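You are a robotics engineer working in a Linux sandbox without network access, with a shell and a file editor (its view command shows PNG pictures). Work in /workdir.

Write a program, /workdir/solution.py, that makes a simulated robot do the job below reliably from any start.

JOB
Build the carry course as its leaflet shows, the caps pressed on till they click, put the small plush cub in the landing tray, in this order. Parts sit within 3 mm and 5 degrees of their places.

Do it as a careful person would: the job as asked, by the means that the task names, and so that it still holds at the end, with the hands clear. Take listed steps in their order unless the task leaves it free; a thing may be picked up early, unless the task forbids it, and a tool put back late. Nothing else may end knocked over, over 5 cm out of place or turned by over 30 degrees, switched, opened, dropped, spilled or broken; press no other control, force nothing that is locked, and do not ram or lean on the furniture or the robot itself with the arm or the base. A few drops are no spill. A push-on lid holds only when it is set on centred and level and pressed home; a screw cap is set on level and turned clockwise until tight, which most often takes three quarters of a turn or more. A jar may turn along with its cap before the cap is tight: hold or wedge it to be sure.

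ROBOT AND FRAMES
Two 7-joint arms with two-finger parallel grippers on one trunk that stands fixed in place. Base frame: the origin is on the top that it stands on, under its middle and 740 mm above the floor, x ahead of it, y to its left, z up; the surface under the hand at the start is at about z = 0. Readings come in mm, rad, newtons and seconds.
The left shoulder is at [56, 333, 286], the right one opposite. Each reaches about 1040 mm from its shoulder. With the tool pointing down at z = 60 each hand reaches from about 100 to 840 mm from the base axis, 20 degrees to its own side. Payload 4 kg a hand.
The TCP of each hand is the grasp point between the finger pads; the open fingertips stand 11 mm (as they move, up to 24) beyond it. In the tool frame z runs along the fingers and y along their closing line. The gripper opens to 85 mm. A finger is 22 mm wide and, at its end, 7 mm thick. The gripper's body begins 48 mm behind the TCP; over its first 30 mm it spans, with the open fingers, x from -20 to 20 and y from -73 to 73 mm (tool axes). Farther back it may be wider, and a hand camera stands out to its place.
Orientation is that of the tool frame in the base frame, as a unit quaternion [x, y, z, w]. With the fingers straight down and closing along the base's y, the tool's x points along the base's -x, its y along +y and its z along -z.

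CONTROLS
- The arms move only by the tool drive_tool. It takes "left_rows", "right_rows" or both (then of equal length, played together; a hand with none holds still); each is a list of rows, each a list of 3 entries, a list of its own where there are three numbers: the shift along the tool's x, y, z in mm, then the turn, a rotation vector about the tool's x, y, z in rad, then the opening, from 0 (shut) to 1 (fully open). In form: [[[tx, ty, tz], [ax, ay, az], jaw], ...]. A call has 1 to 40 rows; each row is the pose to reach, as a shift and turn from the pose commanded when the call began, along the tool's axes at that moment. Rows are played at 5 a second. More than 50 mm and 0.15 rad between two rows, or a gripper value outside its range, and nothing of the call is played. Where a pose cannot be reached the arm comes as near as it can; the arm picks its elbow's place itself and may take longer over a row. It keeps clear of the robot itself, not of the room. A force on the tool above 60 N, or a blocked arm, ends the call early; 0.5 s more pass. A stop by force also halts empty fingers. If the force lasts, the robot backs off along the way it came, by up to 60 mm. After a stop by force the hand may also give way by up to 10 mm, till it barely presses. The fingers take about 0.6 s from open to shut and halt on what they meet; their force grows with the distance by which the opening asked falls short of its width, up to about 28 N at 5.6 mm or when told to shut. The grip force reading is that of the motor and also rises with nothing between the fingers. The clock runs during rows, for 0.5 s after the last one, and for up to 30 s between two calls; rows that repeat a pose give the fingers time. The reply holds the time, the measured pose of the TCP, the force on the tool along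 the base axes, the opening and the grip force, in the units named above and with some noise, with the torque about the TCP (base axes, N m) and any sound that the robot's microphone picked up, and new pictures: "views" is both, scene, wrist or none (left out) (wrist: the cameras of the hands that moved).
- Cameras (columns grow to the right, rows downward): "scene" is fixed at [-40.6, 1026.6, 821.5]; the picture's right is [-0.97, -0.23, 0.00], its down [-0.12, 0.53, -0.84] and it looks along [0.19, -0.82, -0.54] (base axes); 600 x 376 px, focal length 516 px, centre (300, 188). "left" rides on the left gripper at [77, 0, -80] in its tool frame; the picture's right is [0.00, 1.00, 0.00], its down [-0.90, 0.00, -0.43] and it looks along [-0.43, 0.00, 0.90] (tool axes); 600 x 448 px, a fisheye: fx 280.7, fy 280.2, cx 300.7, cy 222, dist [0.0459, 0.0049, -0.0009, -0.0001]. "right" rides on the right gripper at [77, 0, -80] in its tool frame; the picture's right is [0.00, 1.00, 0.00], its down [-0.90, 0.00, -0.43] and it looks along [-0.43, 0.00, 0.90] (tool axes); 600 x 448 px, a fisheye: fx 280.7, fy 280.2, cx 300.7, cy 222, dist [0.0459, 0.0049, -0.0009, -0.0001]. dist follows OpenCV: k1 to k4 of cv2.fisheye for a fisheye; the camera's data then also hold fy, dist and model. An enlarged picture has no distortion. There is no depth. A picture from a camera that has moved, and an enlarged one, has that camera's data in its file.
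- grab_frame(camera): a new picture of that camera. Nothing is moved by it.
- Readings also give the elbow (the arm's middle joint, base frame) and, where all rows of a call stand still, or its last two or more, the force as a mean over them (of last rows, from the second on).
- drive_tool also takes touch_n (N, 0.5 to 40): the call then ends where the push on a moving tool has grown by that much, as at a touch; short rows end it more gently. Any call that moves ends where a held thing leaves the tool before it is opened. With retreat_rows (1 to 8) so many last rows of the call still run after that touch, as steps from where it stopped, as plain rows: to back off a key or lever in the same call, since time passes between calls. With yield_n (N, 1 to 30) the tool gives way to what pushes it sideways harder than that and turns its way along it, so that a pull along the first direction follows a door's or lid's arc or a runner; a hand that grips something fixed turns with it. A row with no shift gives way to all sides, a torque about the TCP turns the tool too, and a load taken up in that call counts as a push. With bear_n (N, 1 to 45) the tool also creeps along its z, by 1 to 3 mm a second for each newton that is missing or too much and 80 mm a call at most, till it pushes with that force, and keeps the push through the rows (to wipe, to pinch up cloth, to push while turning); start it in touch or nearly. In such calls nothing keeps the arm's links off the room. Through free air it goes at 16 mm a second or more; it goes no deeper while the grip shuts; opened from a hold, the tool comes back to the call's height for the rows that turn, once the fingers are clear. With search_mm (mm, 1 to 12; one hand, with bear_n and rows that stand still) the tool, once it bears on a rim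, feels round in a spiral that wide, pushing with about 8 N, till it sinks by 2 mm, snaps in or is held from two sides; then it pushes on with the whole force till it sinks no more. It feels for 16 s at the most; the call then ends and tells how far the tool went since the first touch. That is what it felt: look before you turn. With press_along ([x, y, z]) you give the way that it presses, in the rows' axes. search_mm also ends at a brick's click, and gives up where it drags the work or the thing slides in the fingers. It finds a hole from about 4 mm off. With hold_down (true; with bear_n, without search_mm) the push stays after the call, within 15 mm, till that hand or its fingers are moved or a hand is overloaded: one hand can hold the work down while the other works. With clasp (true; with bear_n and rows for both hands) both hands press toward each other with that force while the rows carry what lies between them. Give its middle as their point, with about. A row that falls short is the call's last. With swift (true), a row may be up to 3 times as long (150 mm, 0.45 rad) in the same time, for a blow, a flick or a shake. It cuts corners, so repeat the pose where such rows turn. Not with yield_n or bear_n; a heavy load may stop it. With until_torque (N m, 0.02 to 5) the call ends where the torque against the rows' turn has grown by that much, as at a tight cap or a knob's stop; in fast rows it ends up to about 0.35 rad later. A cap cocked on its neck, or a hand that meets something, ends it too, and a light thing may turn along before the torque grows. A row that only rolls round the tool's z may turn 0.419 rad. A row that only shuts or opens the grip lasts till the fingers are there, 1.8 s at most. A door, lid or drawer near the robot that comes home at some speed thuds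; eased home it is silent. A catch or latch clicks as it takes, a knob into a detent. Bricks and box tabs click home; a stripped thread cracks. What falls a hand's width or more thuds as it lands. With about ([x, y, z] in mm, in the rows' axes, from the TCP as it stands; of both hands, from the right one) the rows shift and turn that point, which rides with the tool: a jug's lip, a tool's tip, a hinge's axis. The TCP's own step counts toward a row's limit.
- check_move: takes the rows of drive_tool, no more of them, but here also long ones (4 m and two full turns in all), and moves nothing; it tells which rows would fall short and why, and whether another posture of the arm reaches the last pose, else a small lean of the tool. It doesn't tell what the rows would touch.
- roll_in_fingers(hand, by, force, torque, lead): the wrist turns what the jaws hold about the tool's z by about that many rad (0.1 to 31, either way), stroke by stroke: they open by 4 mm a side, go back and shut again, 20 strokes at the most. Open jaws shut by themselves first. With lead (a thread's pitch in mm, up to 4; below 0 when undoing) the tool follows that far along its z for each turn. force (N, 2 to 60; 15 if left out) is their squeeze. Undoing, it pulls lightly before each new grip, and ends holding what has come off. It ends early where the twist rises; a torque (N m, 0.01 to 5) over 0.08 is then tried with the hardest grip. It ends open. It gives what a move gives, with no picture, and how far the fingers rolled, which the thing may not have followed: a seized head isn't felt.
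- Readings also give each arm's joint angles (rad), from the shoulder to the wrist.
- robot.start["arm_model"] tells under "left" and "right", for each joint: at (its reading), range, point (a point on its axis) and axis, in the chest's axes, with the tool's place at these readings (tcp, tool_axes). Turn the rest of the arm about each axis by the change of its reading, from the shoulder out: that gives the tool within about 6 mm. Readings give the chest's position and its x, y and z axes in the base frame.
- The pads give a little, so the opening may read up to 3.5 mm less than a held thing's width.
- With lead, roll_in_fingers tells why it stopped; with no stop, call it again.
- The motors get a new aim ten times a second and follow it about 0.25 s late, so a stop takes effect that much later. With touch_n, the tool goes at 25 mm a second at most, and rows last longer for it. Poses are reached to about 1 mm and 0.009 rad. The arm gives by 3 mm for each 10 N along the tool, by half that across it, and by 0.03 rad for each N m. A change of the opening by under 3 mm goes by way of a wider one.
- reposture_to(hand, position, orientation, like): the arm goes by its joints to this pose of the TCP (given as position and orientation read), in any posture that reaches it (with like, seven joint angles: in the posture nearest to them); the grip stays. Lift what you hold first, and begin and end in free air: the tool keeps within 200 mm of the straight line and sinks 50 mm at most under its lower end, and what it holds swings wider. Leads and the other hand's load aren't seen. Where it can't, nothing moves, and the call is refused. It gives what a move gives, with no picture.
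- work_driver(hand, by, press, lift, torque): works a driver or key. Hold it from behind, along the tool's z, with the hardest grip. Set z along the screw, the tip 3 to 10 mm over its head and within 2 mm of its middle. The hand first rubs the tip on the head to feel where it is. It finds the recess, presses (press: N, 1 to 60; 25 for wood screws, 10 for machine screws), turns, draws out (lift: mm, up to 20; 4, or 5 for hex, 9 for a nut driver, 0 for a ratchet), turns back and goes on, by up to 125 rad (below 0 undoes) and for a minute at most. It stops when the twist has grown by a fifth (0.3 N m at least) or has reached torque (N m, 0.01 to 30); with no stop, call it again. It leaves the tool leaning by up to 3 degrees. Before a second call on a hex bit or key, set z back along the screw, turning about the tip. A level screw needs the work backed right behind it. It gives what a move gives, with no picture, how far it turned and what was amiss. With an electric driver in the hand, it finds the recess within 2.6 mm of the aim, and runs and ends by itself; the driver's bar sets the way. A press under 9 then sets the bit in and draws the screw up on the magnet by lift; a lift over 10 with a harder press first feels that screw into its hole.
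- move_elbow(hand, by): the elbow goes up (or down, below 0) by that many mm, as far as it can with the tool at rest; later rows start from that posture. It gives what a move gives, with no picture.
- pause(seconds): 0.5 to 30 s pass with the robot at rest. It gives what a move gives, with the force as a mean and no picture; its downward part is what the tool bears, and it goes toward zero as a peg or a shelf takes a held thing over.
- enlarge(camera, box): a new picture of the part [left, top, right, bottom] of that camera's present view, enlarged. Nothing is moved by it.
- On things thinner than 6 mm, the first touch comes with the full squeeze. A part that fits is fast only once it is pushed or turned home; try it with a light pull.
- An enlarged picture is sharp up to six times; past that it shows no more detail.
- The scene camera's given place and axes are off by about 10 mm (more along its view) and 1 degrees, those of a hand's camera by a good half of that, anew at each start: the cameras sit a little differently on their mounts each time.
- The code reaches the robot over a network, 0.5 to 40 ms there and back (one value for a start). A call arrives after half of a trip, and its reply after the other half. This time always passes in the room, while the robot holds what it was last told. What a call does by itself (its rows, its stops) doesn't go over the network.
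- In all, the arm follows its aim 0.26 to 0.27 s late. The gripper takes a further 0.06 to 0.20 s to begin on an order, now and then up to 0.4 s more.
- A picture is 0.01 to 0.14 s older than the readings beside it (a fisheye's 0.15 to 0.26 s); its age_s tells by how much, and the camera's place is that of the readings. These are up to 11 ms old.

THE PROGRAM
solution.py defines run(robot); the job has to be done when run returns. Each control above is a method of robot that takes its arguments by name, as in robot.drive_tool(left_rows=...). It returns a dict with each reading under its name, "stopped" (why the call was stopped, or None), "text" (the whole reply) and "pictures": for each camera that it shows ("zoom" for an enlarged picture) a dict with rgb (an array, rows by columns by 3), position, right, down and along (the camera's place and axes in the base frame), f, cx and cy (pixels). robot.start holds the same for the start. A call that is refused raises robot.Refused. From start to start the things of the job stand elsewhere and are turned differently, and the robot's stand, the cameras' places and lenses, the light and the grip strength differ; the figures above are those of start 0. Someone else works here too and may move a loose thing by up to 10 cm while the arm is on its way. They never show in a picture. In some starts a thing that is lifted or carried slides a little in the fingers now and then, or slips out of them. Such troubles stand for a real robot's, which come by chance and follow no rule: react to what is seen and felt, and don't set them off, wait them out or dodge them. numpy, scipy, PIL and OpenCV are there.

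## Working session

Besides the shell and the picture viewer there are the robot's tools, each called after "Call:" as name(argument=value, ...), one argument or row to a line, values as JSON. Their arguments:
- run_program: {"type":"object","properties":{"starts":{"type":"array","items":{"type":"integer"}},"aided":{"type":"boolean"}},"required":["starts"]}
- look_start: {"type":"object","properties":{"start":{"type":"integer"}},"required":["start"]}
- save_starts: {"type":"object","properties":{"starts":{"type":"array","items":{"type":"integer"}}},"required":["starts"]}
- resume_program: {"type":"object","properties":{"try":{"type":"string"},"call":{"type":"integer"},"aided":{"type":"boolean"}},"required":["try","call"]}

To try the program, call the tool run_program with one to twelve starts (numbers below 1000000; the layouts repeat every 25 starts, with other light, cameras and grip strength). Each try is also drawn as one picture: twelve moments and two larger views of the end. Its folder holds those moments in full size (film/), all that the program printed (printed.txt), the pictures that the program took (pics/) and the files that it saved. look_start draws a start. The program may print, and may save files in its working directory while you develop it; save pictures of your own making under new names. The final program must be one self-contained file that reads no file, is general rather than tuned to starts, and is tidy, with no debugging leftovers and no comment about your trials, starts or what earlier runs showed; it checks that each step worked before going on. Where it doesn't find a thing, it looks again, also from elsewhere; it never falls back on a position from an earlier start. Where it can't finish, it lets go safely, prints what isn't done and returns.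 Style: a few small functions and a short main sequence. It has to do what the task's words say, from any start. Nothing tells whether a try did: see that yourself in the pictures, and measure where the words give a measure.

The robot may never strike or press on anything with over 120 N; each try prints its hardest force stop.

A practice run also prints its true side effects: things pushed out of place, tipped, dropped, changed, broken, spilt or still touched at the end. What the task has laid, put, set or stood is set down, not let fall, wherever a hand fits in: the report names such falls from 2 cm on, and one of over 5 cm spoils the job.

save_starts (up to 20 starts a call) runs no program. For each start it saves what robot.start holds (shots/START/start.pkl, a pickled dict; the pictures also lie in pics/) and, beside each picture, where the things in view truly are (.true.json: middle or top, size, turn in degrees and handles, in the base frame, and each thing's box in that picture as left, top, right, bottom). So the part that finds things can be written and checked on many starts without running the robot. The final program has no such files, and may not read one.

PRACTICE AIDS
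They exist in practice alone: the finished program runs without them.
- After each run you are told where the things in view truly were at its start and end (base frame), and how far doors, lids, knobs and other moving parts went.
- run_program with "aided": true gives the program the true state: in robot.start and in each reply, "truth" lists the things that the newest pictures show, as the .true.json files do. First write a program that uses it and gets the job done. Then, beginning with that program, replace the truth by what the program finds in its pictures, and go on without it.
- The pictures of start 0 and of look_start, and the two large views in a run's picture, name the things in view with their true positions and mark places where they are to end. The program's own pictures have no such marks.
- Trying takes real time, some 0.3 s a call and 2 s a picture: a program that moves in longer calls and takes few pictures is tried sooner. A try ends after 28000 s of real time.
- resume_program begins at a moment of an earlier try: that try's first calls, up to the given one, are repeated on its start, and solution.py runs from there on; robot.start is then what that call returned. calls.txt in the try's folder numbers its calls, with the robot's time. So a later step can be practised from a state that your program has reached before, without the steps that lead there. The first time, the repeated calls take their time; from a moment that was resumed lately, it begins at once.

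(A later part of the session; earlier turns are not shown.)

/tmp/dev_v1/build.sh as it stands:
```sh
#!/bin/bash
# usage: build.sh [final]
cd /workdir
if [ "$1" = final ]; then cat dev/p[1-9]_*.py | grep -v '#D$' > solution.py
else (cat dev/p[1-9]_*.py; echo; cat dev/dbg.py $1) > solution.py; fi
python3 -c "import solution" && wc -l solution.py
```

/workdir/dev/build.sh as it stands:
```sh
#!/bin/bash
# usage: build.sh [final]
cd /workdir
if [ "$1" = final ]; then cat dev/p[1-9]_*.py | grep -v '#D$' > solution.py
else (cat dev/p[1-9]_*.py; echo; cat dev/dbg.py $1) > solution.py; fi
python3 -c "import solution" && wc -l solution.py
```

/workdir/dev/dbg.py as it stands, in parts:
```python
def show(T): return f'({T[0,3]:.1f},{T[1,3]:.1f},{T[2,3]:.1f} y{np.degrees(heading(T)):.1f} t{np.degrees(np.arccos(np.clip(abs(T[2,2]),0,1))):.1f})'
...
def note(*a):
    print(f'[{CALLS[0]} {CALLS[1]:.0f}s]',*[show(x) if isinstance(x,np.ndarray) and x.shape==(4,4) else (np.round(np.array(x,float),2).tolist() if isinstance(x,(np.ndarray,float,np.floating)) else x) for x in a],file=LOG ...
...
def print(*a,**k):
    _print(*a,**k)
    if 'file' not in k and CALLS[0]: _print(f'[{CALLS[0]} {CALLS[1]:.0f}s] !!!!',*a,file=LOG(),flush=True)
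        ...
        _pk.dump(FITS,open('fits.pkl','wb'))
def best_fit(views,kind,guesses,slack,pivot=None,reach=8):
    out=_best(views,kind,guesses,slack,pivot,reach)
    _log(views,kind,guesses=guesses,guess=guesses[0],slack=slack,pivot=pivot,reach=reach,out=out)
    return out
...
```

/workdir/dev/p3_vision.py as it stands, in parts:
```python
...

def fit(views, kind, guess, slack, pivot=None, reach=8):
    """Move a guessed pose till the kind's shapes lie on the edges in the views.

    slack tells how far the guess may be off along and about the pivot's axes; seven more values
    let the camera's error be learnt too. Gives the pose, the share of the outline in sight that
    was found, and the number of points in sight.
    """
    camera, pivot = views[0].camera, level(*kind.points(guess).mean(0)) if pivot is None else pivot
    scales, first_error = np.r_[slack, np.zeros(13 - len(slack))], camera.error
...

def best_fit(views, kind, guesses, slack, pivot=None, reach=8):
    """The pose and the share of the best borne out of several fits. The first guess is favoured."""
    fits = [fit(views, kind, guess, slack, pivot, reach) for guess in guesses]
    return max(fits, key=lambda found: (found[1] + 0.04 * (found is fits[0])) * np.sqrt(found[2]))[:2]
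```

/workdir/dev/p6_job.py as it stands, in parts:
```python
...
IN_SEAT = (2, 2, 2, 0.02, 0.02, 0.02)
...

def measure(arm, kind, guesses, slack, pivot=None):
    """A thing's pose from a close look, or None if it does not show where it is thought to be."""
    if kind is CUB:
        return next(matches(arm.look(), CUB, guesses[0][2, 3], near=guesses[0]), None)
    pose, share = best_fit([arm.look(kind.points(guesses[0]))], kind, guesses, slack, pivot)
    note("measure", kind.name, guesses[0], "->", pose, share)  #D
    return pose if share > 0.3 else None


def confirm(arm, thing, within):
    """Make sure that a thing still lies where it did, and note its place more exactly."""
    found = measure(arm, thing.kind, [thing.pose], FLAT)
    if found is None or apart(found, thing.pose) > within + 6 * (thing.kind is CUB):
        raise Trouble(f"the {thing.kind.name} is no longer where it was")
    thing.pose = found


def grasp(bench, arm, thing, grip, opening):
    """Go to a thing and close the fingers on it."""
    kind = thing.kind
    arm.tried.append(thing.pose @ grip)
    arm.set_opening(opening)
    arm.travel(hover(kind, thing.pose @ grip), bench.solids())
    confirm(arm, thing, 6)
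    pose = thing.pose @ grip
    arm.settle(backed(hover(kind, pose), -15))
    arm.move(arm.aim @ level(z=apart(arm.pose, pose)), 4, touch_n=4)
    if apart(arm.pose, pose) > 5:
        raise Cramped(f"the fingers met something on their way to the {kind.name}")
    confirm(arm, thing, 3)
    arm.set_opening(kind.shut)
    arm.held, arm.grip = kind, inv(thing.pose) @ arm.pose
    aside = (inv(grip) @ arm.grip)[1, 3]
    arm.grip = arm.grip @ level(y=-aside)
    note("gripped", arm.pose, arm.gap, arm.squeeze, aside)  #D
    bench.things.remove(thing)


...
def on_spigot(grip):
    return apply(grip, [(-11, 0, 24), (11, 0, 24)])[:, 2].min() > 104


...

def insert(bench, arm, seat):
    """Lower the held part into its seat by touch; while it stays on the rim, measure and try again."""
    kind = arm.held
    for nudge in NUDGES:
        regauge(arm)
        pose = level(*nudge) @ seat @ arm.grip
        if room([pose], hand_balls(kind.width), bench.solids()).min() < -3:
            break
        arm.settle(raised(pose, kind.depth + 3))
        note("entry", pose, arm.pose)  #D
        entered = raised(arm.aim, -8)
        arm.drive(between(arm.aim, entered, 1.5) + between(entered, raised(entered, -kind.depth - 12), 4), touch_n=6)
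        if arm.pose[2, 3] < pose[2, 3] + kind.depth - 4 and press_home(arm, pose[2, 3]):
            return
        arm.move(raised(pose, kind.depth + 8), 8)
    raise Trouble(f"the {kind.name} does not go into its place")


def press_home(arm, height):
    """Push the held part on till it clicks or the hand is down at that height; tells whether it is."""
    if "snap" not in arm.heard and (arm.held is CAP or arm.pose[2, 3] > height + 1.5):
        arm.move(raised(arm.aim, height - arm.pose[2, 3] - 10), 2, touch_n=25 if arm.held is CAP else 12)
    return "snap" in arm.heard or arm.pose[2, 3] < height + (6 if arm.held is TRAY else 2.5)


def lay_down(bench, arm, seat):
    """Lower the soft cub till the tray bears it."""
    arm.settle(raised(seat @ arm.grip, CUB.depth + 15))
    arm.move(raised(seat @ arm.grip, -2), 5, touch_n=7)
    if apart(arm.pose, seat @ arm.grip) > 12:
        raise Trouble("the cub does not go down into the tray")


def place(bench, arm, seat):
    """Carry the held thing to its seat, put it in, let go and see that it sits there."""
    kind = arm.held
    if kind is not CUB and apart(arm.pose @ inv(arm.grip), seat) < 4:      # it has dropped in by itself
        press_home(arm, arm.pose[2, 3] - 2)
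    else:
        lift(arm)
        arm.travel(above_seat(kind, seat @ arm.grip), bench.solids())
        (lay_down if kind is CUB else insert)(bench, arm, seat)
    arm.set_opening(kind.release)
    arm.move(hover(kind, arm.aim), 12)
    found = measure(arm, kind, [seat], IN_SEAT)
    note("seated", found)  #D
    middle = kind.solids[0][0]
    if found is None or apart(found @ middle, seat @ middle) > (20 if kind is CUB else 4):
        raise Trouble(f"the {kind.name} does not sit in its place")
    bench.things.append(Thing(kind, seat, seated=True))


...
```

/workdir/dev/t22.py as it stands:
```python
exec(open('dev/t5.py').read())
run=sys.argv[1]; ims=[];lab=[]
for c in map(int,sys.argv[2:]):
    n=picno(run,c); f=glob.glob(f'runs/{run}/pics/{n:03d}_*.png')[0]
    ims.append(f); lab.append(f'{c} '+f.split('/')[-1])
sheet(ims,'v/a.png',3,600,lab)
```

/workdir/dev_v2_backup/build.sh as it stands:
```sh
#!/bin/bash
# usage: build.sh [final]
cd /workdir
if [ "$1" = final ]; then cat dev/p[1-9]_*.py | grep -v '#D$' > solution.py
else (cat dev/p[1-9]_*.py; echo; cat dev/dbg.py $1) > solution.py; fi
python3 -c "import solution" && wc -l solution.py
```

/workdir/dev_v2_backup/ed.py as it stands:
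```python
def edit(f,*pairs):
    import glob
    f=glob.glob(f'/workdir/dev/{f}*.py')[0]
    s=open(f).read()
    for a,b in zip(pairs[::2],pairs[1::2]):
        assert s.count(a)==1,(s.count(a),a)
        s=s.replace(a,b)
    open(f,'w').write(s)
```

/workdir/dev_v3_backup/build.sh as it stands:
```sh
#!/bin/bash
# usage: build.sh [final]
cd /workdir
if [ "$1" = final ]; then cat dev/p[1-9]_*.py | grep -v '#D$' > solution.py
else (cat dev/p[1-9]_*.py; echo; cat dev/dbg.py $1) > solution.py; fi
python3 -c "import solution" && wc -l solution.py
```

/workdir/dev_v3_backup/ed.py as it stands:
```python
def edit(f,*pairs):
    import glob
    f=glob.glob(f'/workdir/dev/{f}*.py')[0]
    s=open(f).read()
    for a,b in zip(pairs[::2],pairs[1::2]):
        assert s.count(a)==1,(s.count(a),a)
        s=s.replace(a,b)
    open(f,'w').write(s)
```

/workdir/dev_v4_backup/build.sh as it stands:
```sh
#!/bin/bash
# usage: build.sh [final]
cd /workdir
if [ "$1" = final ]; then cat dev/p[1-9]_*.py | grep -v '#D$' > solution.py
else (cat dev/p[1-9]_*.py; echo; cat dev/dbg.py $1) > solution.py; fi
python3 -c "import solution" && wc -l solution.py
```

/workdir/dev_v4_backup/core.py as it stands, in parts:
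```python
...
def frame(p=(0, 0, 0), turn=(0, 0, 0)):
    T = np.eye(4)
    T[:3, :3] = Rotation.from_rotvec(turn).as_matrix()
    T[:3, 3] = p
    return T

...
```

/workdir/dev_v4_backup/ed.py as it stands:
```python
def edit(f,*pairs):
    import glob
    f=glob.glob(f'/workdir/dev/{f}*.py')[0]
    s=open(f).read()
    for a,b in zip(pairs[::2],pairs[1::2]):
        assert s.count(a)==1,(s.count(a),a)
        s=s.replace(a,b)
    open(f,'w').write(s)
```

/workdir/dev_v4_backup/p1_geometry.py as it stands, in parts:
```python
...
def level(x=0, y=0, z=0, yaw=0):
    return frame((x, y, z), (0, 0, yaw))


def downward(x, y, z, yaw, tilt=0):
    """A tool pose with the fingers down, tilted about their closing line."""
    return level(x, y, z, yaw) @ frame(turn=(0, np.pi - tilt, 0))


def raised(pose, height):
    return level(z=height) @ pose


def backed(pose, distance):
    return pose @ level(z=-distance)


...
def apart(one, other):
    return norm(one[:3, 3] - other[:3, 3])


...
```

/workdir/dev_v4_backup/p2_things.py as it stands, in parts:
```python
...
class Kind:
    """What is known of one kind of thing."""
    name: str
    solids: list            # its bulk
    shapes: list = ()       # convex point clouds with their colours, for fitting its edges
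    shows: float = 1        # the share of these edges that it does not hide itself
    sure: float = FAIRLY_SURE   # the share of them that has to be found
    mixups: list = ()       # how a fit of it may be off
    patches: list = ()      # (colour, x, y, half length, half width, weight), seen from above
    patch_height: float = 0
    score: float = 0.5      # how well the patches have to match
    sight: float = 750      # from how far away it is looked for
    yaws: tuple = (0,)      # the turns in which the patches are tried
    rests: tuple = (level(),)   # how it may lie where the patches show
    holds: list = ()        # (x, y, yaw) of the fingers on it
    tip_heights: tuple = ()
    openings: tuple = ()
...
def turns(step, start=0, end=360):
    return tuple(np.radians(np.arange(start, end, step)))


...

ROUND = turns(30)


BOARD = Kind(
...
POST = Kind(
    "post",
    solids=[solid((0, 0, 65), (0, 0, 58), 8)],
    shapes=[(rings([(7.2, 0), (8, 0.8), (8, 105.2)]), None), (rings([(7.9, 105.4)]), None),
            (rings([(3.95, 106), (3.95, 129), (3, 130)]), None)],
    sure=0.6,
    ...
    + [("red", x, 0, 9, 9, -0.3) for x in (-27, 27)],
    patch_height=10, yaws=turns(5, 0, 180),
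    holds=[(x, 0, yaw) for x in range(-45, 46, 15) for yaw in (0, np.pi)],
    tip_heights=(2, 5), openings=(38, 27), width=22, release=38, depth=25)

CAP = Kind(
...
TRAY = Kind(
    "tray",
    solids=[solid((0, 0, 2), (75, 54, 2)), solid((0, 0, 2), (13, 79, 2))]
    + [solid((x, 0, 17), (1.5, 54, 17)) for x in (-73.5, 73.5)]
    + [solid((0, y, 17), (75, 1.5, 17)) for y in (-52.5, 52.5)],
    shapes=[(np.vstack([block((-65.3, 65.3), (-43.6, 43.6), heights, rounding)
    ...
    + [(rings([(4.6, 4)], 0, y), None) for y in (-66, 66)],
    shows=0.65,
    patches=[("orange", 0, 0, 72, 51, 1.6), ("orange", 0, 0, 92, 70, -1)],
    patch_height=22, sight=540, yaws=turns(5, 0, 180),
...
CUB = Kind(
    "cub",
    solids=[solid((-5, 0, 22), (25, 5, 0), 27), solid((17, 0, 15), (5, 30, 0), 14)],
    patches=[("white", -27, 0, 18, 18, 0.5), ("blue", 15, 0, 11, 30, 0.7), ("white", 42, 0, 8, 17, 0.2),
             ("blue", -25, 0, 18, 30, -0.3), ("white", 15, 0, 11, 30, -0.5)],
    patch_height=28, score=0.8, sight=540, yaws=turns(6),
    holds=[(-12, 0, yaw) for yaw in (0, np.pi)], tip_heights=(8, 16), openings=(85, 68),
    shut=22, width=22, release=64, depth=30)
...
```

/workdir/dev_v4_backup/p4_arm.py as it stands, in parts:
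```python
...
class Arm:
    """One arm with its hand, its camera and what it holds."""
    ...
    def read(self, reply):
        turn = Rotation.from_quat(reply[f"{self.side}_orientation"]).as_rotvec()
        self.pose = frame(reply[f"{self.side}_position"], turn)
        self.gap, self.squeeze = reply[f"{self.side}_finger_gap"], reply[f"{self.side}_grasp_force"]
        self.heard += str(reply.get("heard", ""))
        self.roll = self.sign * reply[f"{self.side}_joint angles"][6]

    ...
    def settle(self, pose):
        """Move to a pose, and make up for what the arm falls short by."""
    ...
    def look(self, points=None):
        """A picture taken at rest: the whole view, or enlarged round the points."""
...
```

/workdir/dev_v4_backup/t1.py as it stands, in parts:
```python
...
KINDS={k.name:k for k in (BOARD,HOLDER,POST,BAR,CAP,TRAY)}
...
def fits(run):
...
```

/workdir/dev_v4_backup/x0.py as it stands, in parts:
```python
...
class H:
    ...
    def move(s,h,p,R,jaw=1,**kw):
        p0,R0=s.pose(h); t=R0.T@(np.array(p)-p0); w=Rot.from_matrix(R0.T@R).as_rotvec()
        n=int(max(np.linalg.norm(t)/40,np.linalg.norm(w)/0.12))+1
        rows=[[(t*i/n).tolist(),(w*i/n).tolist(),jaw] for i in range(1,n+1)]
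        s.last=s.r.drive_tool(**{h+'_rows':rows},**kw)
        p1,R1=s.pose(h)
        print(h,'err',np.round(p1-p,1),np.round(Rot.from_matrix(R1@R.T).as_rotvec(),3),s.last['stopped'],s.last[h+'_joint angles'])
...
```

View /workdir/v/a.png

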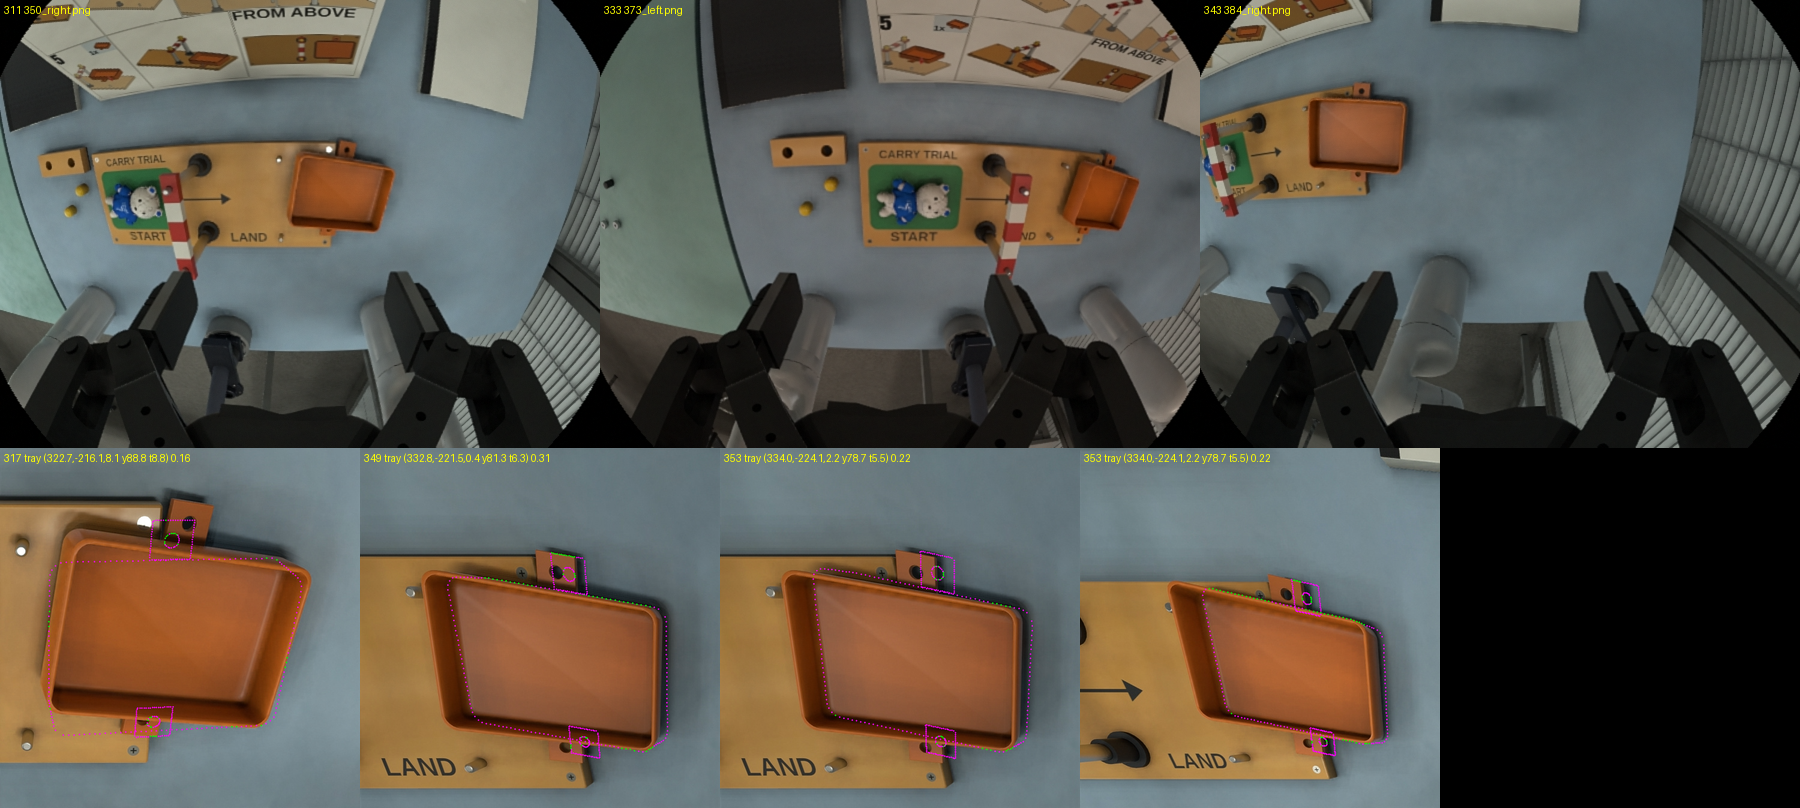

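```bash
cd /workdir; python3 - <<'E'
import sys; sys.path.insert(0,'dev')
from ed import edit
edit('p2_',
'''    mixups: list = ()       # how a fit of it may be off
''','''    reach: float = 8        # how far from a guess they are looked for
    mixups: list = ()       # how a fit of it may be off
''',
'''ROUND = turns(30)
''','''ROUND = turns(30)
ON_EDGE = frame((0, 6, 11), (np.pi / 2, 0, 0))      # the crossbar on its narrow side
''',
'''    patch_height=10, yaws=turns(5, 0, 180),
    holds=[(x, 0, yaw) for x in range(-45, 46, 15) for yaw in (0, np.pi)],
    tip_heights=(2, 5), openings=(38, 27), width=22, release=38, depth=25)
''','''    patch_height=10, yaws=turns(5, 0, 180), rests=[level(), ON_EDGE, level(yaw=np.pi) @ ON_EDGE],
    holds=[(x, 0, yaw) for x in range(-45, 46, 15) for yaw in (0, np.pi)], tip_heights=(2, 5), openings=(38, 27),
    slants=[inv(ON_EDGE) @ backed(downward(x, 0, 16 + 8 * abs(tilt), yaw, tilt), 24)
            for x, yaw, tilt in product((0, -40, 40), (0, np.pi), (0, -0.4, 0.4))],
    righted=(frame((0, 0, 9), (0.96, 0, 0)),),
    width=22, release=34, depth=25)
''',
'    shows=0.65,\n','    shows=0.65, sure=0.38, reach=24,\n',
'tip_heights=(8, 16), openings=(85, 68)','tip_heights=(8, 16, 26), openings=(85, 68)')
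edit('p3_',
'def fit(views, kind, guess, slack, pivot=None, reach=8):','def fit(views, kind, guess, slack, pivot, reach):',
'def best_fit(views, kind, guesses, slack, pivot=None, reach=8):','def best_fit(views, kind, guesses, slack, pivot=None, reach=None):',
'fits = [fit(views, kind, guess, slack, pivot, reach) for','fits = [fit(views, kind, guess, slack, pivot, reach or kind.reach) for')
edit('dbg','pivot=None,reach=8):','pivot=None,reach=None):')
edit('p6_',
'def measure(arm, kind, guesses, slack, pivot=None):','def measure(arm, kind, guesses, slack, pivot=None, sure=0.3):',
'guesses, slack, pivot)\n    note("measure"','guesses, slack, pivot, reach=8)\n    note("measure"',
'return pose if share > 0.3 else None','return pose if share > sure else None',
'''    confirm(arm, thing, 3)
''','''    if kind.shapes:
        confirm(arm, thing, 3)
''',
'''def insert(bench, arm, seat):''','''def doubt(arm):
    """By how much the height of the held part may be misjudged."""
    return 12 if arm.held is POST and on_spigot(arm.grip) else 6 if arm.held is TRAY else 2.5


def insert(bench, arm, seat):''',
'''        arm.settle(raised(pose, kind.depth + 3))
        note("entry", pose, arm.pose)  #D
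        entered = raised(arm.aim, -8)
''','''        entry = raised(pose, kind.depth + doubt(arm))
        arm.move(raised(entry, max(arm.aim[2, 3] - entry[2, 3], 0)), 5, touch_n=6)
        arm.settle(entry)
        note("entry", pose, arm.pose)  #D
        entered = raised(arm.aim, -5 - doubt(arm))
''',
'''        arm.move(raised(pose, kind.depth + 8), 8)
''','''        arm.move(raised(arm.aim, 8 + max(entry[2, 3] - arm.aim[2, 3], 0)), 8)
''',
'''height + (6 if arm.held is TRAY else 2.5)''','''height + doubt(arm)''',
'''    if apart(arm.pose, seat @ arm.grip) > 12:''','''    if apart(arm.pose, seat @ arm.grip) > 22:''',
'''measure(arm, kind, [seat], IN_SEAT)''','''measure(arm, kind, [seat], IN_SEAT, sure=kind.sure)''')
E
cat > dev/t23.py <<'E'
exec(open('dev/t1.py').read())
for run,calls in (('025_start58',(317,321,349,353)),('025_start57',(232,234,246,250,252,256)),('025_start56',range(244,275))):
    for e in fits(run):
        if e['call'] in calls and e['kind'] in('tray','crossbar') and e['pivot'] is None:
            k=KINDS[e['kind']]; vs=e['views'](); g=e['guesses'][0]
            p,s=_best(vs,k,[g@r for r in k.rests] if g[2,2]>.999 else [g],e['slack'])
            print(run,e['call'],len(vs),'flat' if e['slack'][2]==0 else 'loose',show(g),show(e['out'][0]),'%.2f'%e['out'][1],'->',show(p),'%.2f'%s)
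E
python3 dev/t23.py
```

```text
025_start58 317 1 loose (318.0,-219.0,0.0 y90.0 t0.0) (322.7,-216.1,8.1 y88.8 t8.8) 0.16 -> (333.4,-215.4,17.0 y79.9 t12.3) 0.82
025_start58 321 1 loose (336.0,-261.0,0.0 y175.0 t0.0) (336.9,-261.7,-4.0 y174.9 t15.3) 0.14 -> (332.9,-249.0,-17.4 y175.0 t9.4) 0.25
025_start58 349 1 loose (336.0,-222.0,0.0 y80.0 t0.0) (332.8,-221.5,0.4 y81.3 t6.3) 0.31 -> (333.4,-216.1,16.1 y81.2 t7.5) 0.81
025_start58 353 2 loose (336.0,-222.0,0.0 y80.0 t0.0) (334.0,-224.1,2.2 y78.7 t5.5) 0.22 -> (333.5,-216.8,10.7 y80.8 t3.8) 0.38
025_start58 353 2 flat (336.0,-222.0,0.0 y80.0 t0.0) (334.3,-223.2,0.0 y78.7 t0.0) 0.14 -> (334.4,-210.1,0.0 y80.4 t0.0) 0.29
025_start57 232 1 loose (333.0,96.0,16.0 y5.0 t0.0) (330.9,96.6,26.6 y4.9 t8.6) 0.25 -> (331.9,89.7,22.8 y169.7 t79.4) 0.58
025_start57 234 1 loose (393.0,99.0,16.0 y5.0 t0.0) (388.9,92.5,20.5 y2.6 t11.1) 0.21 -> (392.4,95.1,20.4 y-156.5 t80.6) 0.32
025_start57 246 1 loose (329.4,96.8,16.0 y4.8 t0.0) (332.1,98.0,26.7 y4.6 t0.8) 0.44 -> (331.8,97.9,30.1 y30.6 t83.0) 0.60
025_start57 250 2 loose (329.4,96.8,16.0 y4.8 t0.0) (331.9,96.4,26.4 y4.7 t6.3) 0.43 -> (332.8,86.7,28.5 y10.9 t89.1) 0.56
025_start57 250 2 flat (329.4,96.8,16.0 y4.8 t0.0) (329.2,93.6,16.0 y4.7 t0.0) 0.21 -> (332.6,86.3,27.0 y-175.3 t90.0) 0.57
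025_start57 252 1 loose (330.0,93.0,16.0 y5.0 t0.0) (330.5,97.0,23.6 y4.5 t1.9) 0.45 -> (332.2,97.8,30.2 y20.9 t83.1) 0.60
025_start57 256 2 loose (330.0,93.0,16.0 y5.0 t0.0) (332.0,97.0,27.0 y4.7 t4.0) 0.45 -> (332.9,86.6,28.2 y-4.5 t89.2) 0.54
025_start57 256 2 flat (330.0,93.0,16.0 y5.0 t0.0) (329.1,93.6,16.0 y4.7 t0.0) 0.20 -> (332.8,86.4,27.0 y-175.3 t90.0) 0.53
025_start56 246 1 loose (320.2,0.6,121.0 y-0.0 t0.0) (317.8,0.7,119.6 y0.4 t1.2) 0.05 -> (317.9,0.6,119.5 y0.1 t2.0) 0.06
025_start56 248 1 loose (253.9,137.4,16.0 y78.4 t0.0) (256.8,139.0,14.4 y78.1 t4.5) 0.04 -> (255.9,136.9,15.2 y80.4 t7.1) 0.04
025_start56 250 1 loose (270.0,57.0,16.0 y110.0 t0.0) (265.0,54.3,27.2 y112.8 t2.2) 0.44 -> (275.8,58.9,25.6 y-168.2 t88.9) 0.77
025_start56 254 2 loose (270.0,57.0,16.0 y110.0 t0.0) (261.8,53.0,30.6 y113.1 t24.5) 0.44 -> (275.6,59.4,26.2 y135.2 t88.4) 0.64
025_start56 254 2 flat (270.0,57.0,16.0 y110.0 t0.0) (269.2,58.1,16.0 y107.9 t0.0) 0.11 -> (275.5,59.1,27.0 y-67.1 t90.0) 0.62
025_start56 256 1 loose (249.0,111.0,16.0 y115.0 t0.0) (253.9,107.5,25.0 y113.0 t4.7) 0.26 -> (242.5,106.5,30.0 y77.5 t87.3) 0.49
025_start56 264 1 loose (320.2,0.6,121.0 y-0.0 t0.0) (318.8,1.7,118.9 y3.3 t5.9) 0.04 -> (320.6,7.9,119.7 y6.2 t2.5) 0.03
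025_start56 266 1 loose (253.9,137.4,16.0 y78.4 t0.0) (254.5,136.8,16.5 y76.6 t3.5) 0.06 -> (257.8,137.7,18.7 y76.2 t3.2) 0.05
025_start56 268 1 loose (269.0,57.1,16.0 y112.5 t0.0) (275.6,59.3,27.7 y113.3 t16.0) 0.50 -> (275.2,59.2,27.7 y-57.4 t88.3) 0.62
025_start56 272 2 loose (269.0,57.1,16.0 y112.5 t0.0) (276.8,59.8,31.0 y114.2 t32.5) 0.52 -> (275.2,59.0,27.8 y-75.3 t89.0) 0.51
025_start56 272 2 flat (269.0,57.1,16.0 y112.5 t0.0) (269.6,55.6,16.0 y112.9 t0.0) 0.19 -> (274.9,58.8,27.0 y-67.2 t90.0) 0.45
```

```bash
cd /workdir; dev/build.sh
```

```text
1321 solution.py
```

Call:
run_program(
  starts=[153,159,161,156],
)

```text
start 153: the program ran to its end; ended at 557 s after 380 calls; force stops 0; side effects: none; picture: runs/026_start153/film.png
truly, at the start (base frame, mm): hurdle post middle [300.0, 322.0, 69.0], turned -90.0 degrees; hurdle post middle [300.0, 258.0, 69.0], turned -90.0 degrees; striped crossbar middle [191.0, 366.0, 6.0], turned 132.0 degrees; landing tray middle [258.0, -345.0, 17.0], turned 22.0 degrees; post cap middle [337.0, 372.0, 11.0], turned 62.0 degrees; post cap middle [44.0, 110.0, 11.0], turned 164.0 degrees; small plush cub middle [220.0, 122.0, 36.0]; landing tray top [258.0, -345.0, 4.0], turned 22.0 degrees; course leaflet middle [542.0, -23.0, 133.0], turned -81.0 degrees; black lab book middle [530.0, 340.0, 7.0], turned -87.0 degrees
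truly, at the end (base frame, mm): hurdle post middle [162.0, 0.0, 81.0], turned -120.0 degrees; hurdle post middle [278.0, 0.0, 81.0], turned -60.0 degrees; striped crossbar middle [220.0, 0.0, 127.0], turned 90.0 degrees; landing tray middle [220.0, -126.0, 33.0], turned 90.0 degrees; post cap middle [278.0, 0.0, 144.0], turned 32.0 degrees; post cap middle [162.0, 0.0, 144.0], turned 135.0 degrees; small plush cub middle [0.0, -200.0, 20.0]; landing tray top [220.0, -126.0, 20.0], turned -90.0 degrees; white lab book middle [530.0, -450.0, 7.0], turned -94.0 degrees; black lab book middle [530.0, 340.0, 7.0], turned -87.0 degrees
the cub is not in the fingers; trying again
Stopped: the cub was not found. Not done: cub

start 159: the program ran to its end; ended at 666 s after 457 calls; force stops 0; side effects: none; picture: runs/026_start159/film.png
truly, at the start (base frame, mm): hurdle post middle [300.0, 322.0, 69.0], turned -90.0 degrees; hurdle post middle [300.0, 258.0, 69.0], turned -90.0 degrees; striped crossbar middle [343.0, 286.0, 6.0], turned 174.0 degrees; landing tray middle [253.0, -417.0, 17.0], turned -17.0 degrees; post cap middle [390.0, 98.0, 11.0], turned -23.0 degrees; post cap middle [-21.0, 306.0, 11.0], turned -90.0 degrees; small plush cub middle [220.0, 122.0, 36.0]; landing tray top [253.0, -417.0, 4.0], turned -17.0 degrees; course leaflet middle [527.0, -64.0, 133.0], turned -90.0 degrees; black lab book middle [530.0, 340.0, 7.0], turned -87.0 degrees
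truly, at the end (base frame, mm): hurdle post middle [162.0, 0.0, 81.0], turned -120.0 degrees; hurdle post middle [278.0, 0.0, 81.0], turned -60.0 degrees; striped crossbar middle [220.0, -1.0, 127.0], turned -90.0 degrees; landing tray middle [220.0, -125.0, 33.0], turned -90.0 degrees; post cap middle [278.0, 0.0, 144.0], turned 157.0 degrees; post cap middle [162.0, 0.0, 144.0], turned 31.0 degrees; small plush cub middle [220.0, -119.0, 40.0]; landing tray top [220.0, -125.0, 20.0], turned -90.0 degrees; white lab book middle [530.0, -450.0, 7.0], turned -94.0 degrees; black lab book middle [530.0, 340.0, 7.0], turned -87.0 degrees
the tray is no longer where it was; trying again
The course is built and the cub lies in the tray.

start 161: the program ran to its end; ended at 793 s after 545 calls; force stops 0; side effects: none; picture: runs/026_start161/film.png
truly, at the start (base frame, mm): hurdle post middle [400.0, 322.0, 69.0], turned -90.0 degrees; hurdle post middle [400.0, 258.0, 69.0], turned -90.0 degrees; striped crossbar middle [325.0, 306.0, 6.0], turned -173.0 degrees; landing tray middle [340.0, -381.0, 17.0], turned 150.0 degrees; post cap middle [398.0, 220.0, 12.0], turned 143.0 degrees; post cap middle [466.0, -28.0, 11.0], turned -55.0 degrees; small plush cub middle [320.0, 122.0, 36.0]; landing tray top [340.0, -381.0, 4.0], turned 150.0 degrees; course leaflet middle [639.0, -47.0, 133.0], turned -84.0 degrees; black lab book middle [630.0, 340.0, 7.0], turned -87.0 degrees
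truly, at the end (base frame, mm): hurdle post middle [262.0, 0.0, 81.0], turned -120.0 degrees; hurdle post middle [378.0, 0.0, 81.0], turned -65.0 degrees; striped crossbar middle [320.0, 1.0, 127.0], turned -90.0 degrees; landing tray middle [320.0, -126.0, 33.0], turned 90.0 degrees; post cap middle [262.0, 0.0, 144.0], turned 113.0 degrees; post cap middle [378.0, 0.0, 144.0], turned 95.0 degrees; small plush cub middle [319.0, -122.0, 40.0]; landing tray top [320.0, -126.0, 20.0], turned -90.0 degrees
the crossbar is not in the fingers; trying again
The course is built and the cub lies in the tray.

start 156: the program ran to its end; ended at 480 s after 347 calls; force stops 0; side effects: none; picture: runs/026_start156/film.png
truly, at the start (base frame, mm): hurdle post middle [400.0, 322.0, 69.0], turned -90.0 degrees; hurdle post middle [400.0, 258.0, 69.0], turned -90.0 degrees; striped crossbar middle [230.0, 329.0, 6.0], turned -174.0 degrees; landing tray middle [282.0, -353.0, 17.0], turned -170.0 degrees; post cap middle [324.0, 256.0, 11.0], turned 72.0 degrees; post cap middle [361.0, 401.0, 11.0], turned -53.0 degrees; small plush cub middle [320.0, 122.0, 36.0]; landing tray top [282.0, -353.0, 4.0], turned -170.0 degrees; course leaflet middle [578.0, -33.0, 133.0], turned -97.0 degrees
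truly, at the end (base frame, mm): hurdle post middle [262.0, 0.0, 81.0], turned -60.0 degrees; hurdle post middle [378.0, 0.0, 81.0], turned -60.0 degrees; striped crossbar middle [320.0, 0.0, 127.0], turned 90.0 degrees; landing tray middle [320.0, -125.0, 33.0], turned 90.0 degrees; post cap middle [378.0, 0.0, 144.0], turned -18.0 degrees; post cap middle [262.0, 0.0, 144.0], turned 6.0 degrees; small plush cub middle [319.0, -121.0, 40.0]; landing tray top [320.0, -125.0, 20.0], turned -90.0 degrees
The course is built and the cub lies in the tray.
```

```bash
cd /workdir; sed -n '/seated.*y90.*t0\.[0-9])/,$p' runs/026_start153/log.txt | tail -42 | cut -c1-200; grep -B6 -A3 "!!!!" runs/026_start161/log.txt | cut -c1-180 | head -30; grep -B6 -A3 "!!!!" runs/026_start159/log.txt | cut -c1-180 | head -14
```

```text
[158 221s] measure crossbar (324.7,304.9,0.0 y96.5 t0.0) -> (324.4,304.6,0.0 y96.5 t0.0) 1.0
[159 223s]    drive left {'touch_n': 6} [325.2, 304.3, 72.9] F [0.2, 0.3, 0.5] gap 37.8  
[161 227s]    drive left {'touch_n': 4} [324.6, 305.0, 30.3] F [0.1, 0.1, -0.1] gap 37.8  
[163 228s] measure crossbar (324.4,304.6,0.0 y96.5 t0.0) -> (324.1,304.7,0.0 y96.5 t0.0) 0.99
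[164 229s] gripped (324.8,305.0,30.5 y96.6 t0.3) 21.9 26.3 -0.75
[167 233s]    drive left {} [351.7, 242.1, 170.9] F [-0.8, 0.2, 0.6] gap 0.1 row 7 (left hand): the held thing left the tool; the commanded pose i thud
[167 233s] !!!! the crossbar is not in the fingers; trying again
[170 237s]    drive left {'touch_n': 15} [351.5, 243.3, 221.1] F [0.1, 1.2, 0.3] gap 14.1  
[178 252s] sight crossbar (295.7,301.4,0.0 y96.7 t0.0)
[178 252s] sight cap (400.8,224.4,0.0 y-0.0 t0.0)
--
[529 763s]    drive left {'touch_n': 4} [316.1, 114.7, 57.0] F [0.1, -0.3, -0.3] gap 84.6  
[530 764s] gripped (316.3,114.9,57.2 y-83.8 t0.1) 21.8 2.8 0.13
[535 776s]    drive left {'touch_n': 8} [320.2, -115.0, 117.0] F [-0.1, 0.2, -0.7] gap 21.1  
[536 777s]    drive left {'touch_n': 6} [319.7, -114.9, 106.0] F [0.5, -0.2, 0.2] gap 21.1  
[537 780s]    drive left {'touch_n': 7} [318.9, -115.2, 60.0] F [-0.7, -0.7, 1.4] gap 21.4  
[541 784s] seated (315.0,-126.0,20.0 y-84.0 t0.0)
[541 784s] !!!! The course is built and the cub lies in the tray.
[342 500s]   first tray (254.4,-417.9,0.0 y162.8 t0.0) (249.7,-423.2,-5.1 y164.3 t3.0) 0.72
[346 504s] located tray (252.6,-419.6,-0.6 y164.0 t1.3) 0.8 (252.8,-419.0,0.0 y163.6 t0.0) 0.74
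[346 504s] offers [('right', 22, 6.5), ('left', 30, 8.9)]
[347 504s] chosen right 6.46 (324.1,-436.9,34.8 y-106.4 t12.0) (223.4,-199.0,50.8 y-180.0 t12.0) 26
[351 510s]    drive right {'touch_n': 8} [328.4, -423.2, 93.7] F [0.8, -0.3, -0.2] gap 26.3  
[353 511s] measure tray (252.8,-419.0,0.0 y163.6 t0.0) -> (253.9,-424.4,0.0 y165.5 t0.0) 0.03
[353 511s] !!!! the tray is no longer where it was; trying again
[355 515s]    drive right {'touch_n': 15} [329.7, -413.1, 143.3] F [0.2, 0.0, 0.0] gap 40.6  
[362 525s] sight book (528.0,-450.0,0.0 y-3.0 t0.0)
[364 529s]   first tray (252.8,-419.0,0.0 y163.6 t0.0) (263.0,-420.8,0.8 y158.8 t1.4) 0.05
--
[439 634s]    drive left {'touch_n': 4} [220.8, 114.9, 56.0] F [-0.6, 0.1, 0.6] gap 85.3  
[440 636s] gripped (221.6,114.3,57.2 y-84.0 t0.2) 21.2 2.8 1.36
[445 647s]    drive left {'touch_n': 8} [222.3, -111.2, 117.0] F [0.2, -1.0, -0.1] gap 21.2  
```

View /workdir/runs/026_start153/film.png

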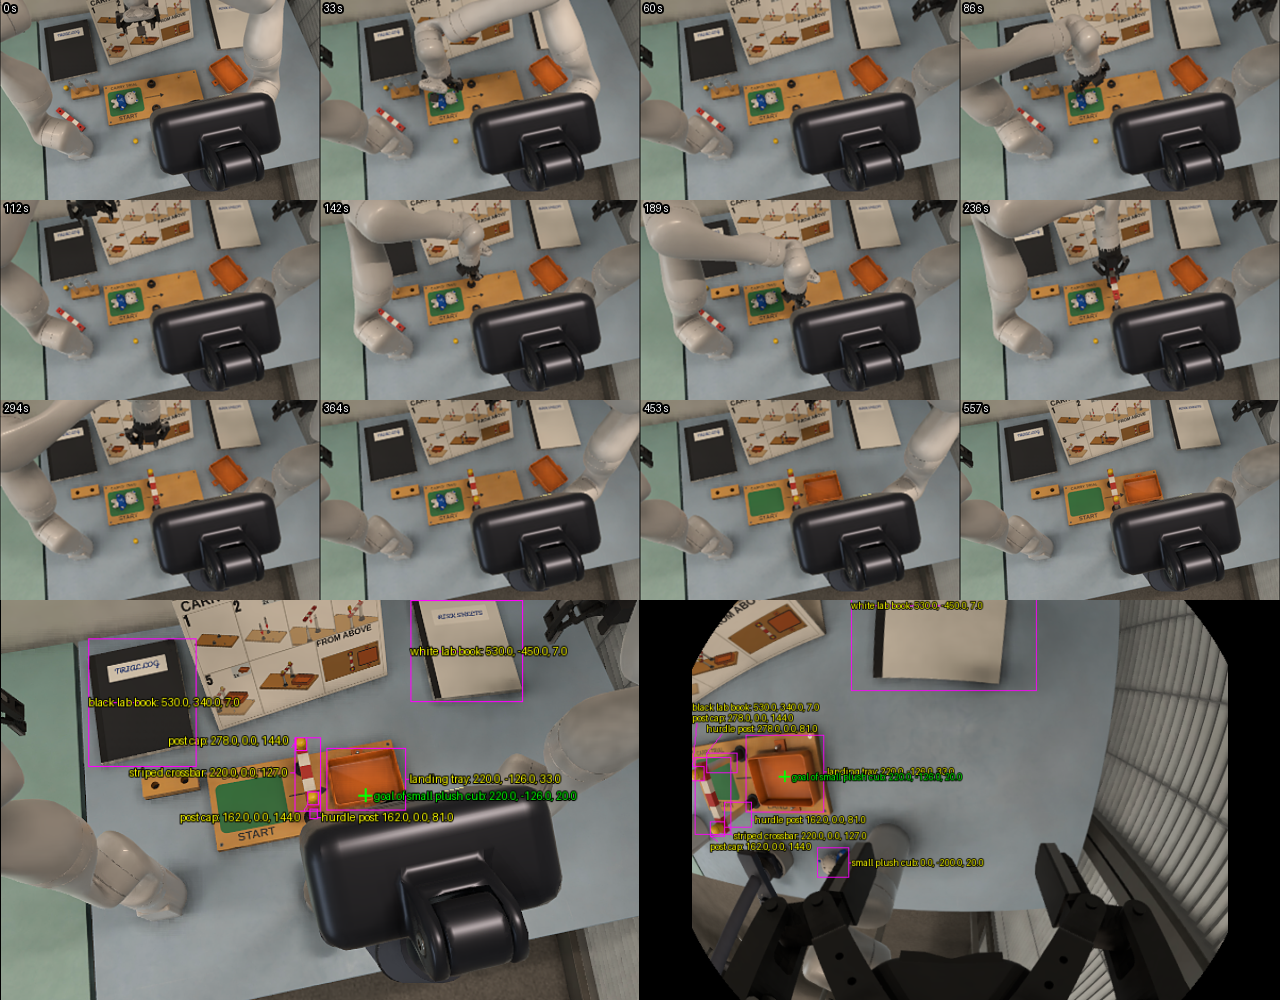

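```bash
cd /workdir; tail -40 runs/026_start153/log.txt | cut -c1-220; tail -90 runs/026_start153/calls.txt | grep -E "grab|repost"
```

```text
[263 349s] measure cap (161.6,-1.0,133.0 y-30.0 t0.0) -> (161.0,-1.6,132.8 y-30.0 t0.2) 0.88
[263 349s] seated (161.0,-1.6,132.8 y-30.0 t0.2)
[269 356s] sight book (528.0,-453.0,0.0 y-3.0 t0.0)
[269 356s] sight tray (257.3,-347.5,0.0 y21.7 t0.0)
[271 360s]   first tray (257.3,-347.5,0.0 y21.7 t0.0) (257.9,-347.2,3.1 y22.0 t0.7) 0.98
[275 364s] located tray (258.4,-347.1,2.8 y22.0 t1.0) 0.87 (257.4,-348.0,0.0 y21.8 t0.0) 0.55
[275 364s] offers [('right', 31, 7.8), ('left', 13, 5.9)]
[276 364s] chosen right 7.83 (192.2,-383.0,34.9 y111.8 t36.0) (227.7,-199.6,50.9 y180.0 t36.0) 26
[280 370s]    drive right {'touch_n': 8} [206.7, -417.2, 84.9] F [-0.2, 0.6, -0.6] gap 26.0  
[282 371s] measure tray (257.4,-348.0,0.0 y21.8 t0.0) -> (258.3,-345.4,0.0 y22.1 t0.0) 0.54
[283 372s]    drive right {'touch_n': 6} [204.1, -405.2, 71.6] F [-0.9, -0.4, -0.3] gap 26.0  
[285 376s]    drive right {'touch_n': 4} [193.5, -380.5, 35.2] F [1.1, -0.4, 0.0] gap 26.0  
[287 377s] measure tray (258.3,-345.4,0.0 y22.1 t0.0) -> (258.7,-345.7,0.0 y22.3 t0.0) 0.58
[288 378s] gripped (193.7,-380.6,35.1 y112.3 t36.0) 2.7 37.0 -0.14
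[292 384s]    drive right {'touch_n': 8} [226.0, -200.5, 109.6] F [0.2, 0.0, -1.0] gap 2.7  
[294 385s] measure tray (218.6,-126.9,74.6 y89.9 t0.2) -> (216.2,-126.4,71.5 y89.8 t2.1) 0.63
[295 387s]    drive right {'touch_n': 6} [228.9, -199.1, 110.0] F [0.2, 0.9, -0.8] gap 2.7  
[296 389s]    drive right {'touch_n': 6} [228.6, -199.2, 80.4] F [0.2, 0.4, -0.9] gap 2.7  
[296 389s] entry (229.0,-198.9,56.7 y-180.0 t34.6) (228.6,-199.2,80.4 y-179.8 t34.7)
[297 392s]    drive right {'touch_n': 6} [228.6, -198.8, 52.8] F [-0.2, -0.7, -0.4] gap 3.0 row 15 (right hand): the force on the tool changed by as much as was  
[301 396s] measure tray (219.5,-126.1,16.0 y90.0 t0.0) -> (219.7,-125.9,14.4 y90.4 t1.2) 0.44
[301 396s] seated (219.7,-125.9,14.4 y90.4 t1.2)
[309 409s] sight book (531.0,339.0,0.0 y3.0 t0.0)
[309 409s] sight cub (222.0,126.0,16.0 y90.0 t0.0)
[309 409s] sight cub (222.0,126.0,16.0 y90.0 t0.0)
[309 409s] offers [('right', 18, 13.6), ('left', 12, 13.9)]
[310 409s] chosen left 13.93 (222.0,114.0,66.0 y-90.0 t0.0) (220.2,-113.8,70.0 y89.9 t0.0) 85
[314 417s]    drive left {'touch_n': 8} [223.2, 112.8, 149.6] F [-1.1, 0.4, 0.8] gap 85.0  
[317 420s]    drive left {'touch_n': 6} [217.9, 114.9, 134.1] F [-0.7, 0.6, -0.7] gap 85.0  
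[320 426s]    drive left {'touch_n': 4} [217.8, 113.7, 66.1] F [0.6, 0.3, 0.1] gap 85.0  
[321 428s] gripped (217.9,113.5,66.5 y-83.9 t0.0) 20.5 1.9 0.58
[324 434s] !!!! the cub is not in the fingers; trying again
[334 449s] sight book (528.0,-453.0,0.0 y-3.0 t0.0)
[340 463s] sight book (531.0,339.0,0.0 y3.0 t0.0)
[346 473s] sight book (528.0,-453.0,0.0 y-3.0 t0.0)
[352 485s] sight book (528.0,336.0,0.0 y3.0 t0.0)
[356 494s] sight book (531.0,339.0,0.0 y3.0 t0.0)
[372 538s] sight book (531.0,339.0,0.0 y3.0 t0.0)
[378 550s] sight book (528.0,-450.0,0.0 y-3.0 t0.0)
[378 550s] !!!! Stopped: the cub was not found. Not done: cub
305 403.0 s reposture_to
307 407.6 s reposture_to
309 408.7 s grab_frame
316 418.0 s grab_frame
330 443.6 s reposture_to
332 448.1 s reposture_to
334 449.3 s grab_frame
336 457.0 s reposture_to
338 461.6 s reposture_to
340 462.7 s grab_frame
342 470.2 s reposture_to
344 472.2 s reposture_to
346 473.4 s grab_frame
348 478.4 s reposture_to
350 483.8 s reposture_to
352 485.0 s grab_frame
354 493.4 s reposture_to
356 494.5 s grab_frame
358 500.0 s reposture_to
360 508.6 s reposture_to
362 509.7 s grab_frame
364 522.4 s reposture_to
366 525.9 s reposture_to
368 527.0 s grab_frame
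370 536.6 s reposture_to
372 537.7 s grab_frame
374 545.3 s reposture_to
376 548.7 s reposture_to
378 549.9 s grab_frame
380 556.8 s reposture_to
```

```bash
cd /workdir; python3 dev/t22.py 026_start153 316 334 346 >/dev/null; grep -h "gripped" runs/0[12]*/log.txt | awk '$(NF-1)<12' | awk '{print $(NF-2),$(NF-1)}' | sort | uniq -c | head -50; grep -n -i "cub" dev/x[0-9].py | head -20; grep -E "^(32[0-9]|33[0-4]) " runs/026_start153/calls.txt
cat > dev/x11.py <<'E'
STEPS=[STEPS[5],STEPS[6]]
_grasp=grasp
def grasp(bench,arm,thing,grip,opening):
    _grasp(bench,arm,thing,grip,opening)
    if thing.kind is CUB:
        for o in (18,14,10,6):
            arm.opening=o; arm.drive([arm.aim]*3); note('squeezed',o,arm.gap,arm.squeeze)
            if o==14 or o==6: arm.look()
_drive=Arm.drive
def drive(self,poses,**k):
    r=_drive(self,poses,**k)
    if self.held is CUB: note('held',self.gap,self.squeeze)
    return r
Arm.drive=drive
E
sed -i 's/tip_heights=(8, 16, 26), openings=(85, 68)/tip_heights=(16, 8, 26), openings=(85, 68)/' dev/p2_things.py; dev/build.sh dev/x11.py
```

```text
      1 20.4 2.8
      1 20.5 1.9
      1 21.0 3.8
      1 21.1 3.6
      1 21.2 2.8
      1 21.5 3.7
      1 21.6 3.6
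      2 21.8 2.8
      1 22.0 2.9
      1 22.1 2.9
      1 22.4 3.1
      1 22.5 2.8
      1 22.5 3.5
      1 22.6 2.2
      1 22.6 2.8
      1 22.6 3.1
      1 22.7 2.7
      1 22.7 3.0
      1 22.7 3.4
      1 22.7 3.7
      1 22.8 2.8
      1 22.8 3.1
      1 22.8 3.6
      1 22.9 3.1
      1 23.0 2.9
      1 23.0 3.0
      1 23.0 3.4
      1 23.1 3.2
      1 23.1 3.6
      2 23.2 2.6
      1 23.2 4.6
      1 23.3 2.5
      1 23.4 2.6
      1 23.6 3.2
dev/x0.py:35:    b.pic('left','cub',[200,80,400,280])
dev/x2.py:52:    L.move(up(G,220),jaw=1); L.move(up(G,80),hold=2); L.pic('cub'); L.move(G,speed=20,say=True); L.move(G,jaw=0,say=True); L.move(up(G,60),speed=15,say=True); L.pic('cub')
dev/x6.py:4:    cub=next(matches(v,CUB,16)); note(cub)
dev/x6.py:8:        P=cub@backed(downward(x,0,tip+10,np.pi),14)
dev/x6.py:9:        a.travel(backed(P,85),[]); cub=next(matches(a.look(),CUB,16)); note(cub)
dev/x6.py:10:        P=cub@backed(downward(x,0,tip+10,np.pi),14)
dev/x7.py:8:    for k in (BAR,CAP,CUB): b.notice(v,k)
dev/x7.py:9:    for kind,seat in ((POST,POST_SEATS[0]),(POST,POST_SEATS[1]),(CAP,CAP_SEATS[0]),(CAP,CAP_SEATS[1]),(BAR,BAR_SEAT),(CUB,CUB_SEAT)):
320 426.0 s drive_tool
321 427.5 s drive_tool
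322 429.6 s drive_tool
323 429.7 s check_move
324 434.0 s drive_tool
325 434.7 s drive_tool
326 436.0 s drive_tool
327 436.0 s check_move
328 437.1 s drive_tool
329 438.3 s drive_tool
330 443.6 s reposture_to
331 444.3 s drive_tool
332 448.1 s reposture_to
333 449.3 s drive_tool
334 449.3 s grab_frame
1335 solution.py
```

Call:
run_program(
  starts=[153],
)

```text
start 153: the program ran to its end; ended at 223 s after 151 calls; force stops 0; side effects: none; picture: runs/027_start153/film.png
truly, at the start (base frame, mm): hurdle post middle [300.0, 322.0, 69.0], turned -90.0 degrees; hurdle post middle [300.0, 258.0, 69.0], turned -90.0 degrees; striped crossbar middle [191.0, 366.0, 6.0], turned 132.0 degrees; landing tray middle [258.0, -345.0, 17.0], turned 22.0 degrees; post cap middle [337.0, 372.0, 11.0], turned 62.0 degrees; post cap middle [44.0, 110.0, 11.0], turned 164.0 degrees; small plush cub middle [220.0, 122.0, 36.0]; landing tray top [258.0, -345.0, 4.0], turned 22.0 degrees; course leaflet middle [542.0, -23.0, 133.0], turned -81.0 degrees; black lab book middle [530.0, 340.0, 7.0], turned -87.0 degrees
truly, at the end (base frame, mm): hurdle post middle [300.0, 322.0, 69.0], turned -90.0 degrees; hurdle post middle [300.0, 258.0, 69.0], turned -90.0 degrees; striped crossbar middle [191.0, 366.0, 6.0], turned 132.0 degrees; landing tray middle [219.0, -125.0, 33.0], turned 90.0 degrees; post cap middle [337.0, 372.0, 11.0], turned 62.0 degrees; post cap middle [44.0, 110.0, 11.0], turned 164.0 degrees; small plush cub middle [221.0, -126.0, 40.0]; landing tray top [219.0, -125.0, 20.0], turned 90.0 degrees; white lab book middle [530.0, -450.0, 7.0], turned -94.0 degrees; black lab book middle [530.0, 340.0, 7.0], turned -87.0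 degrees
The course is built and the cub lies in the tray.
```

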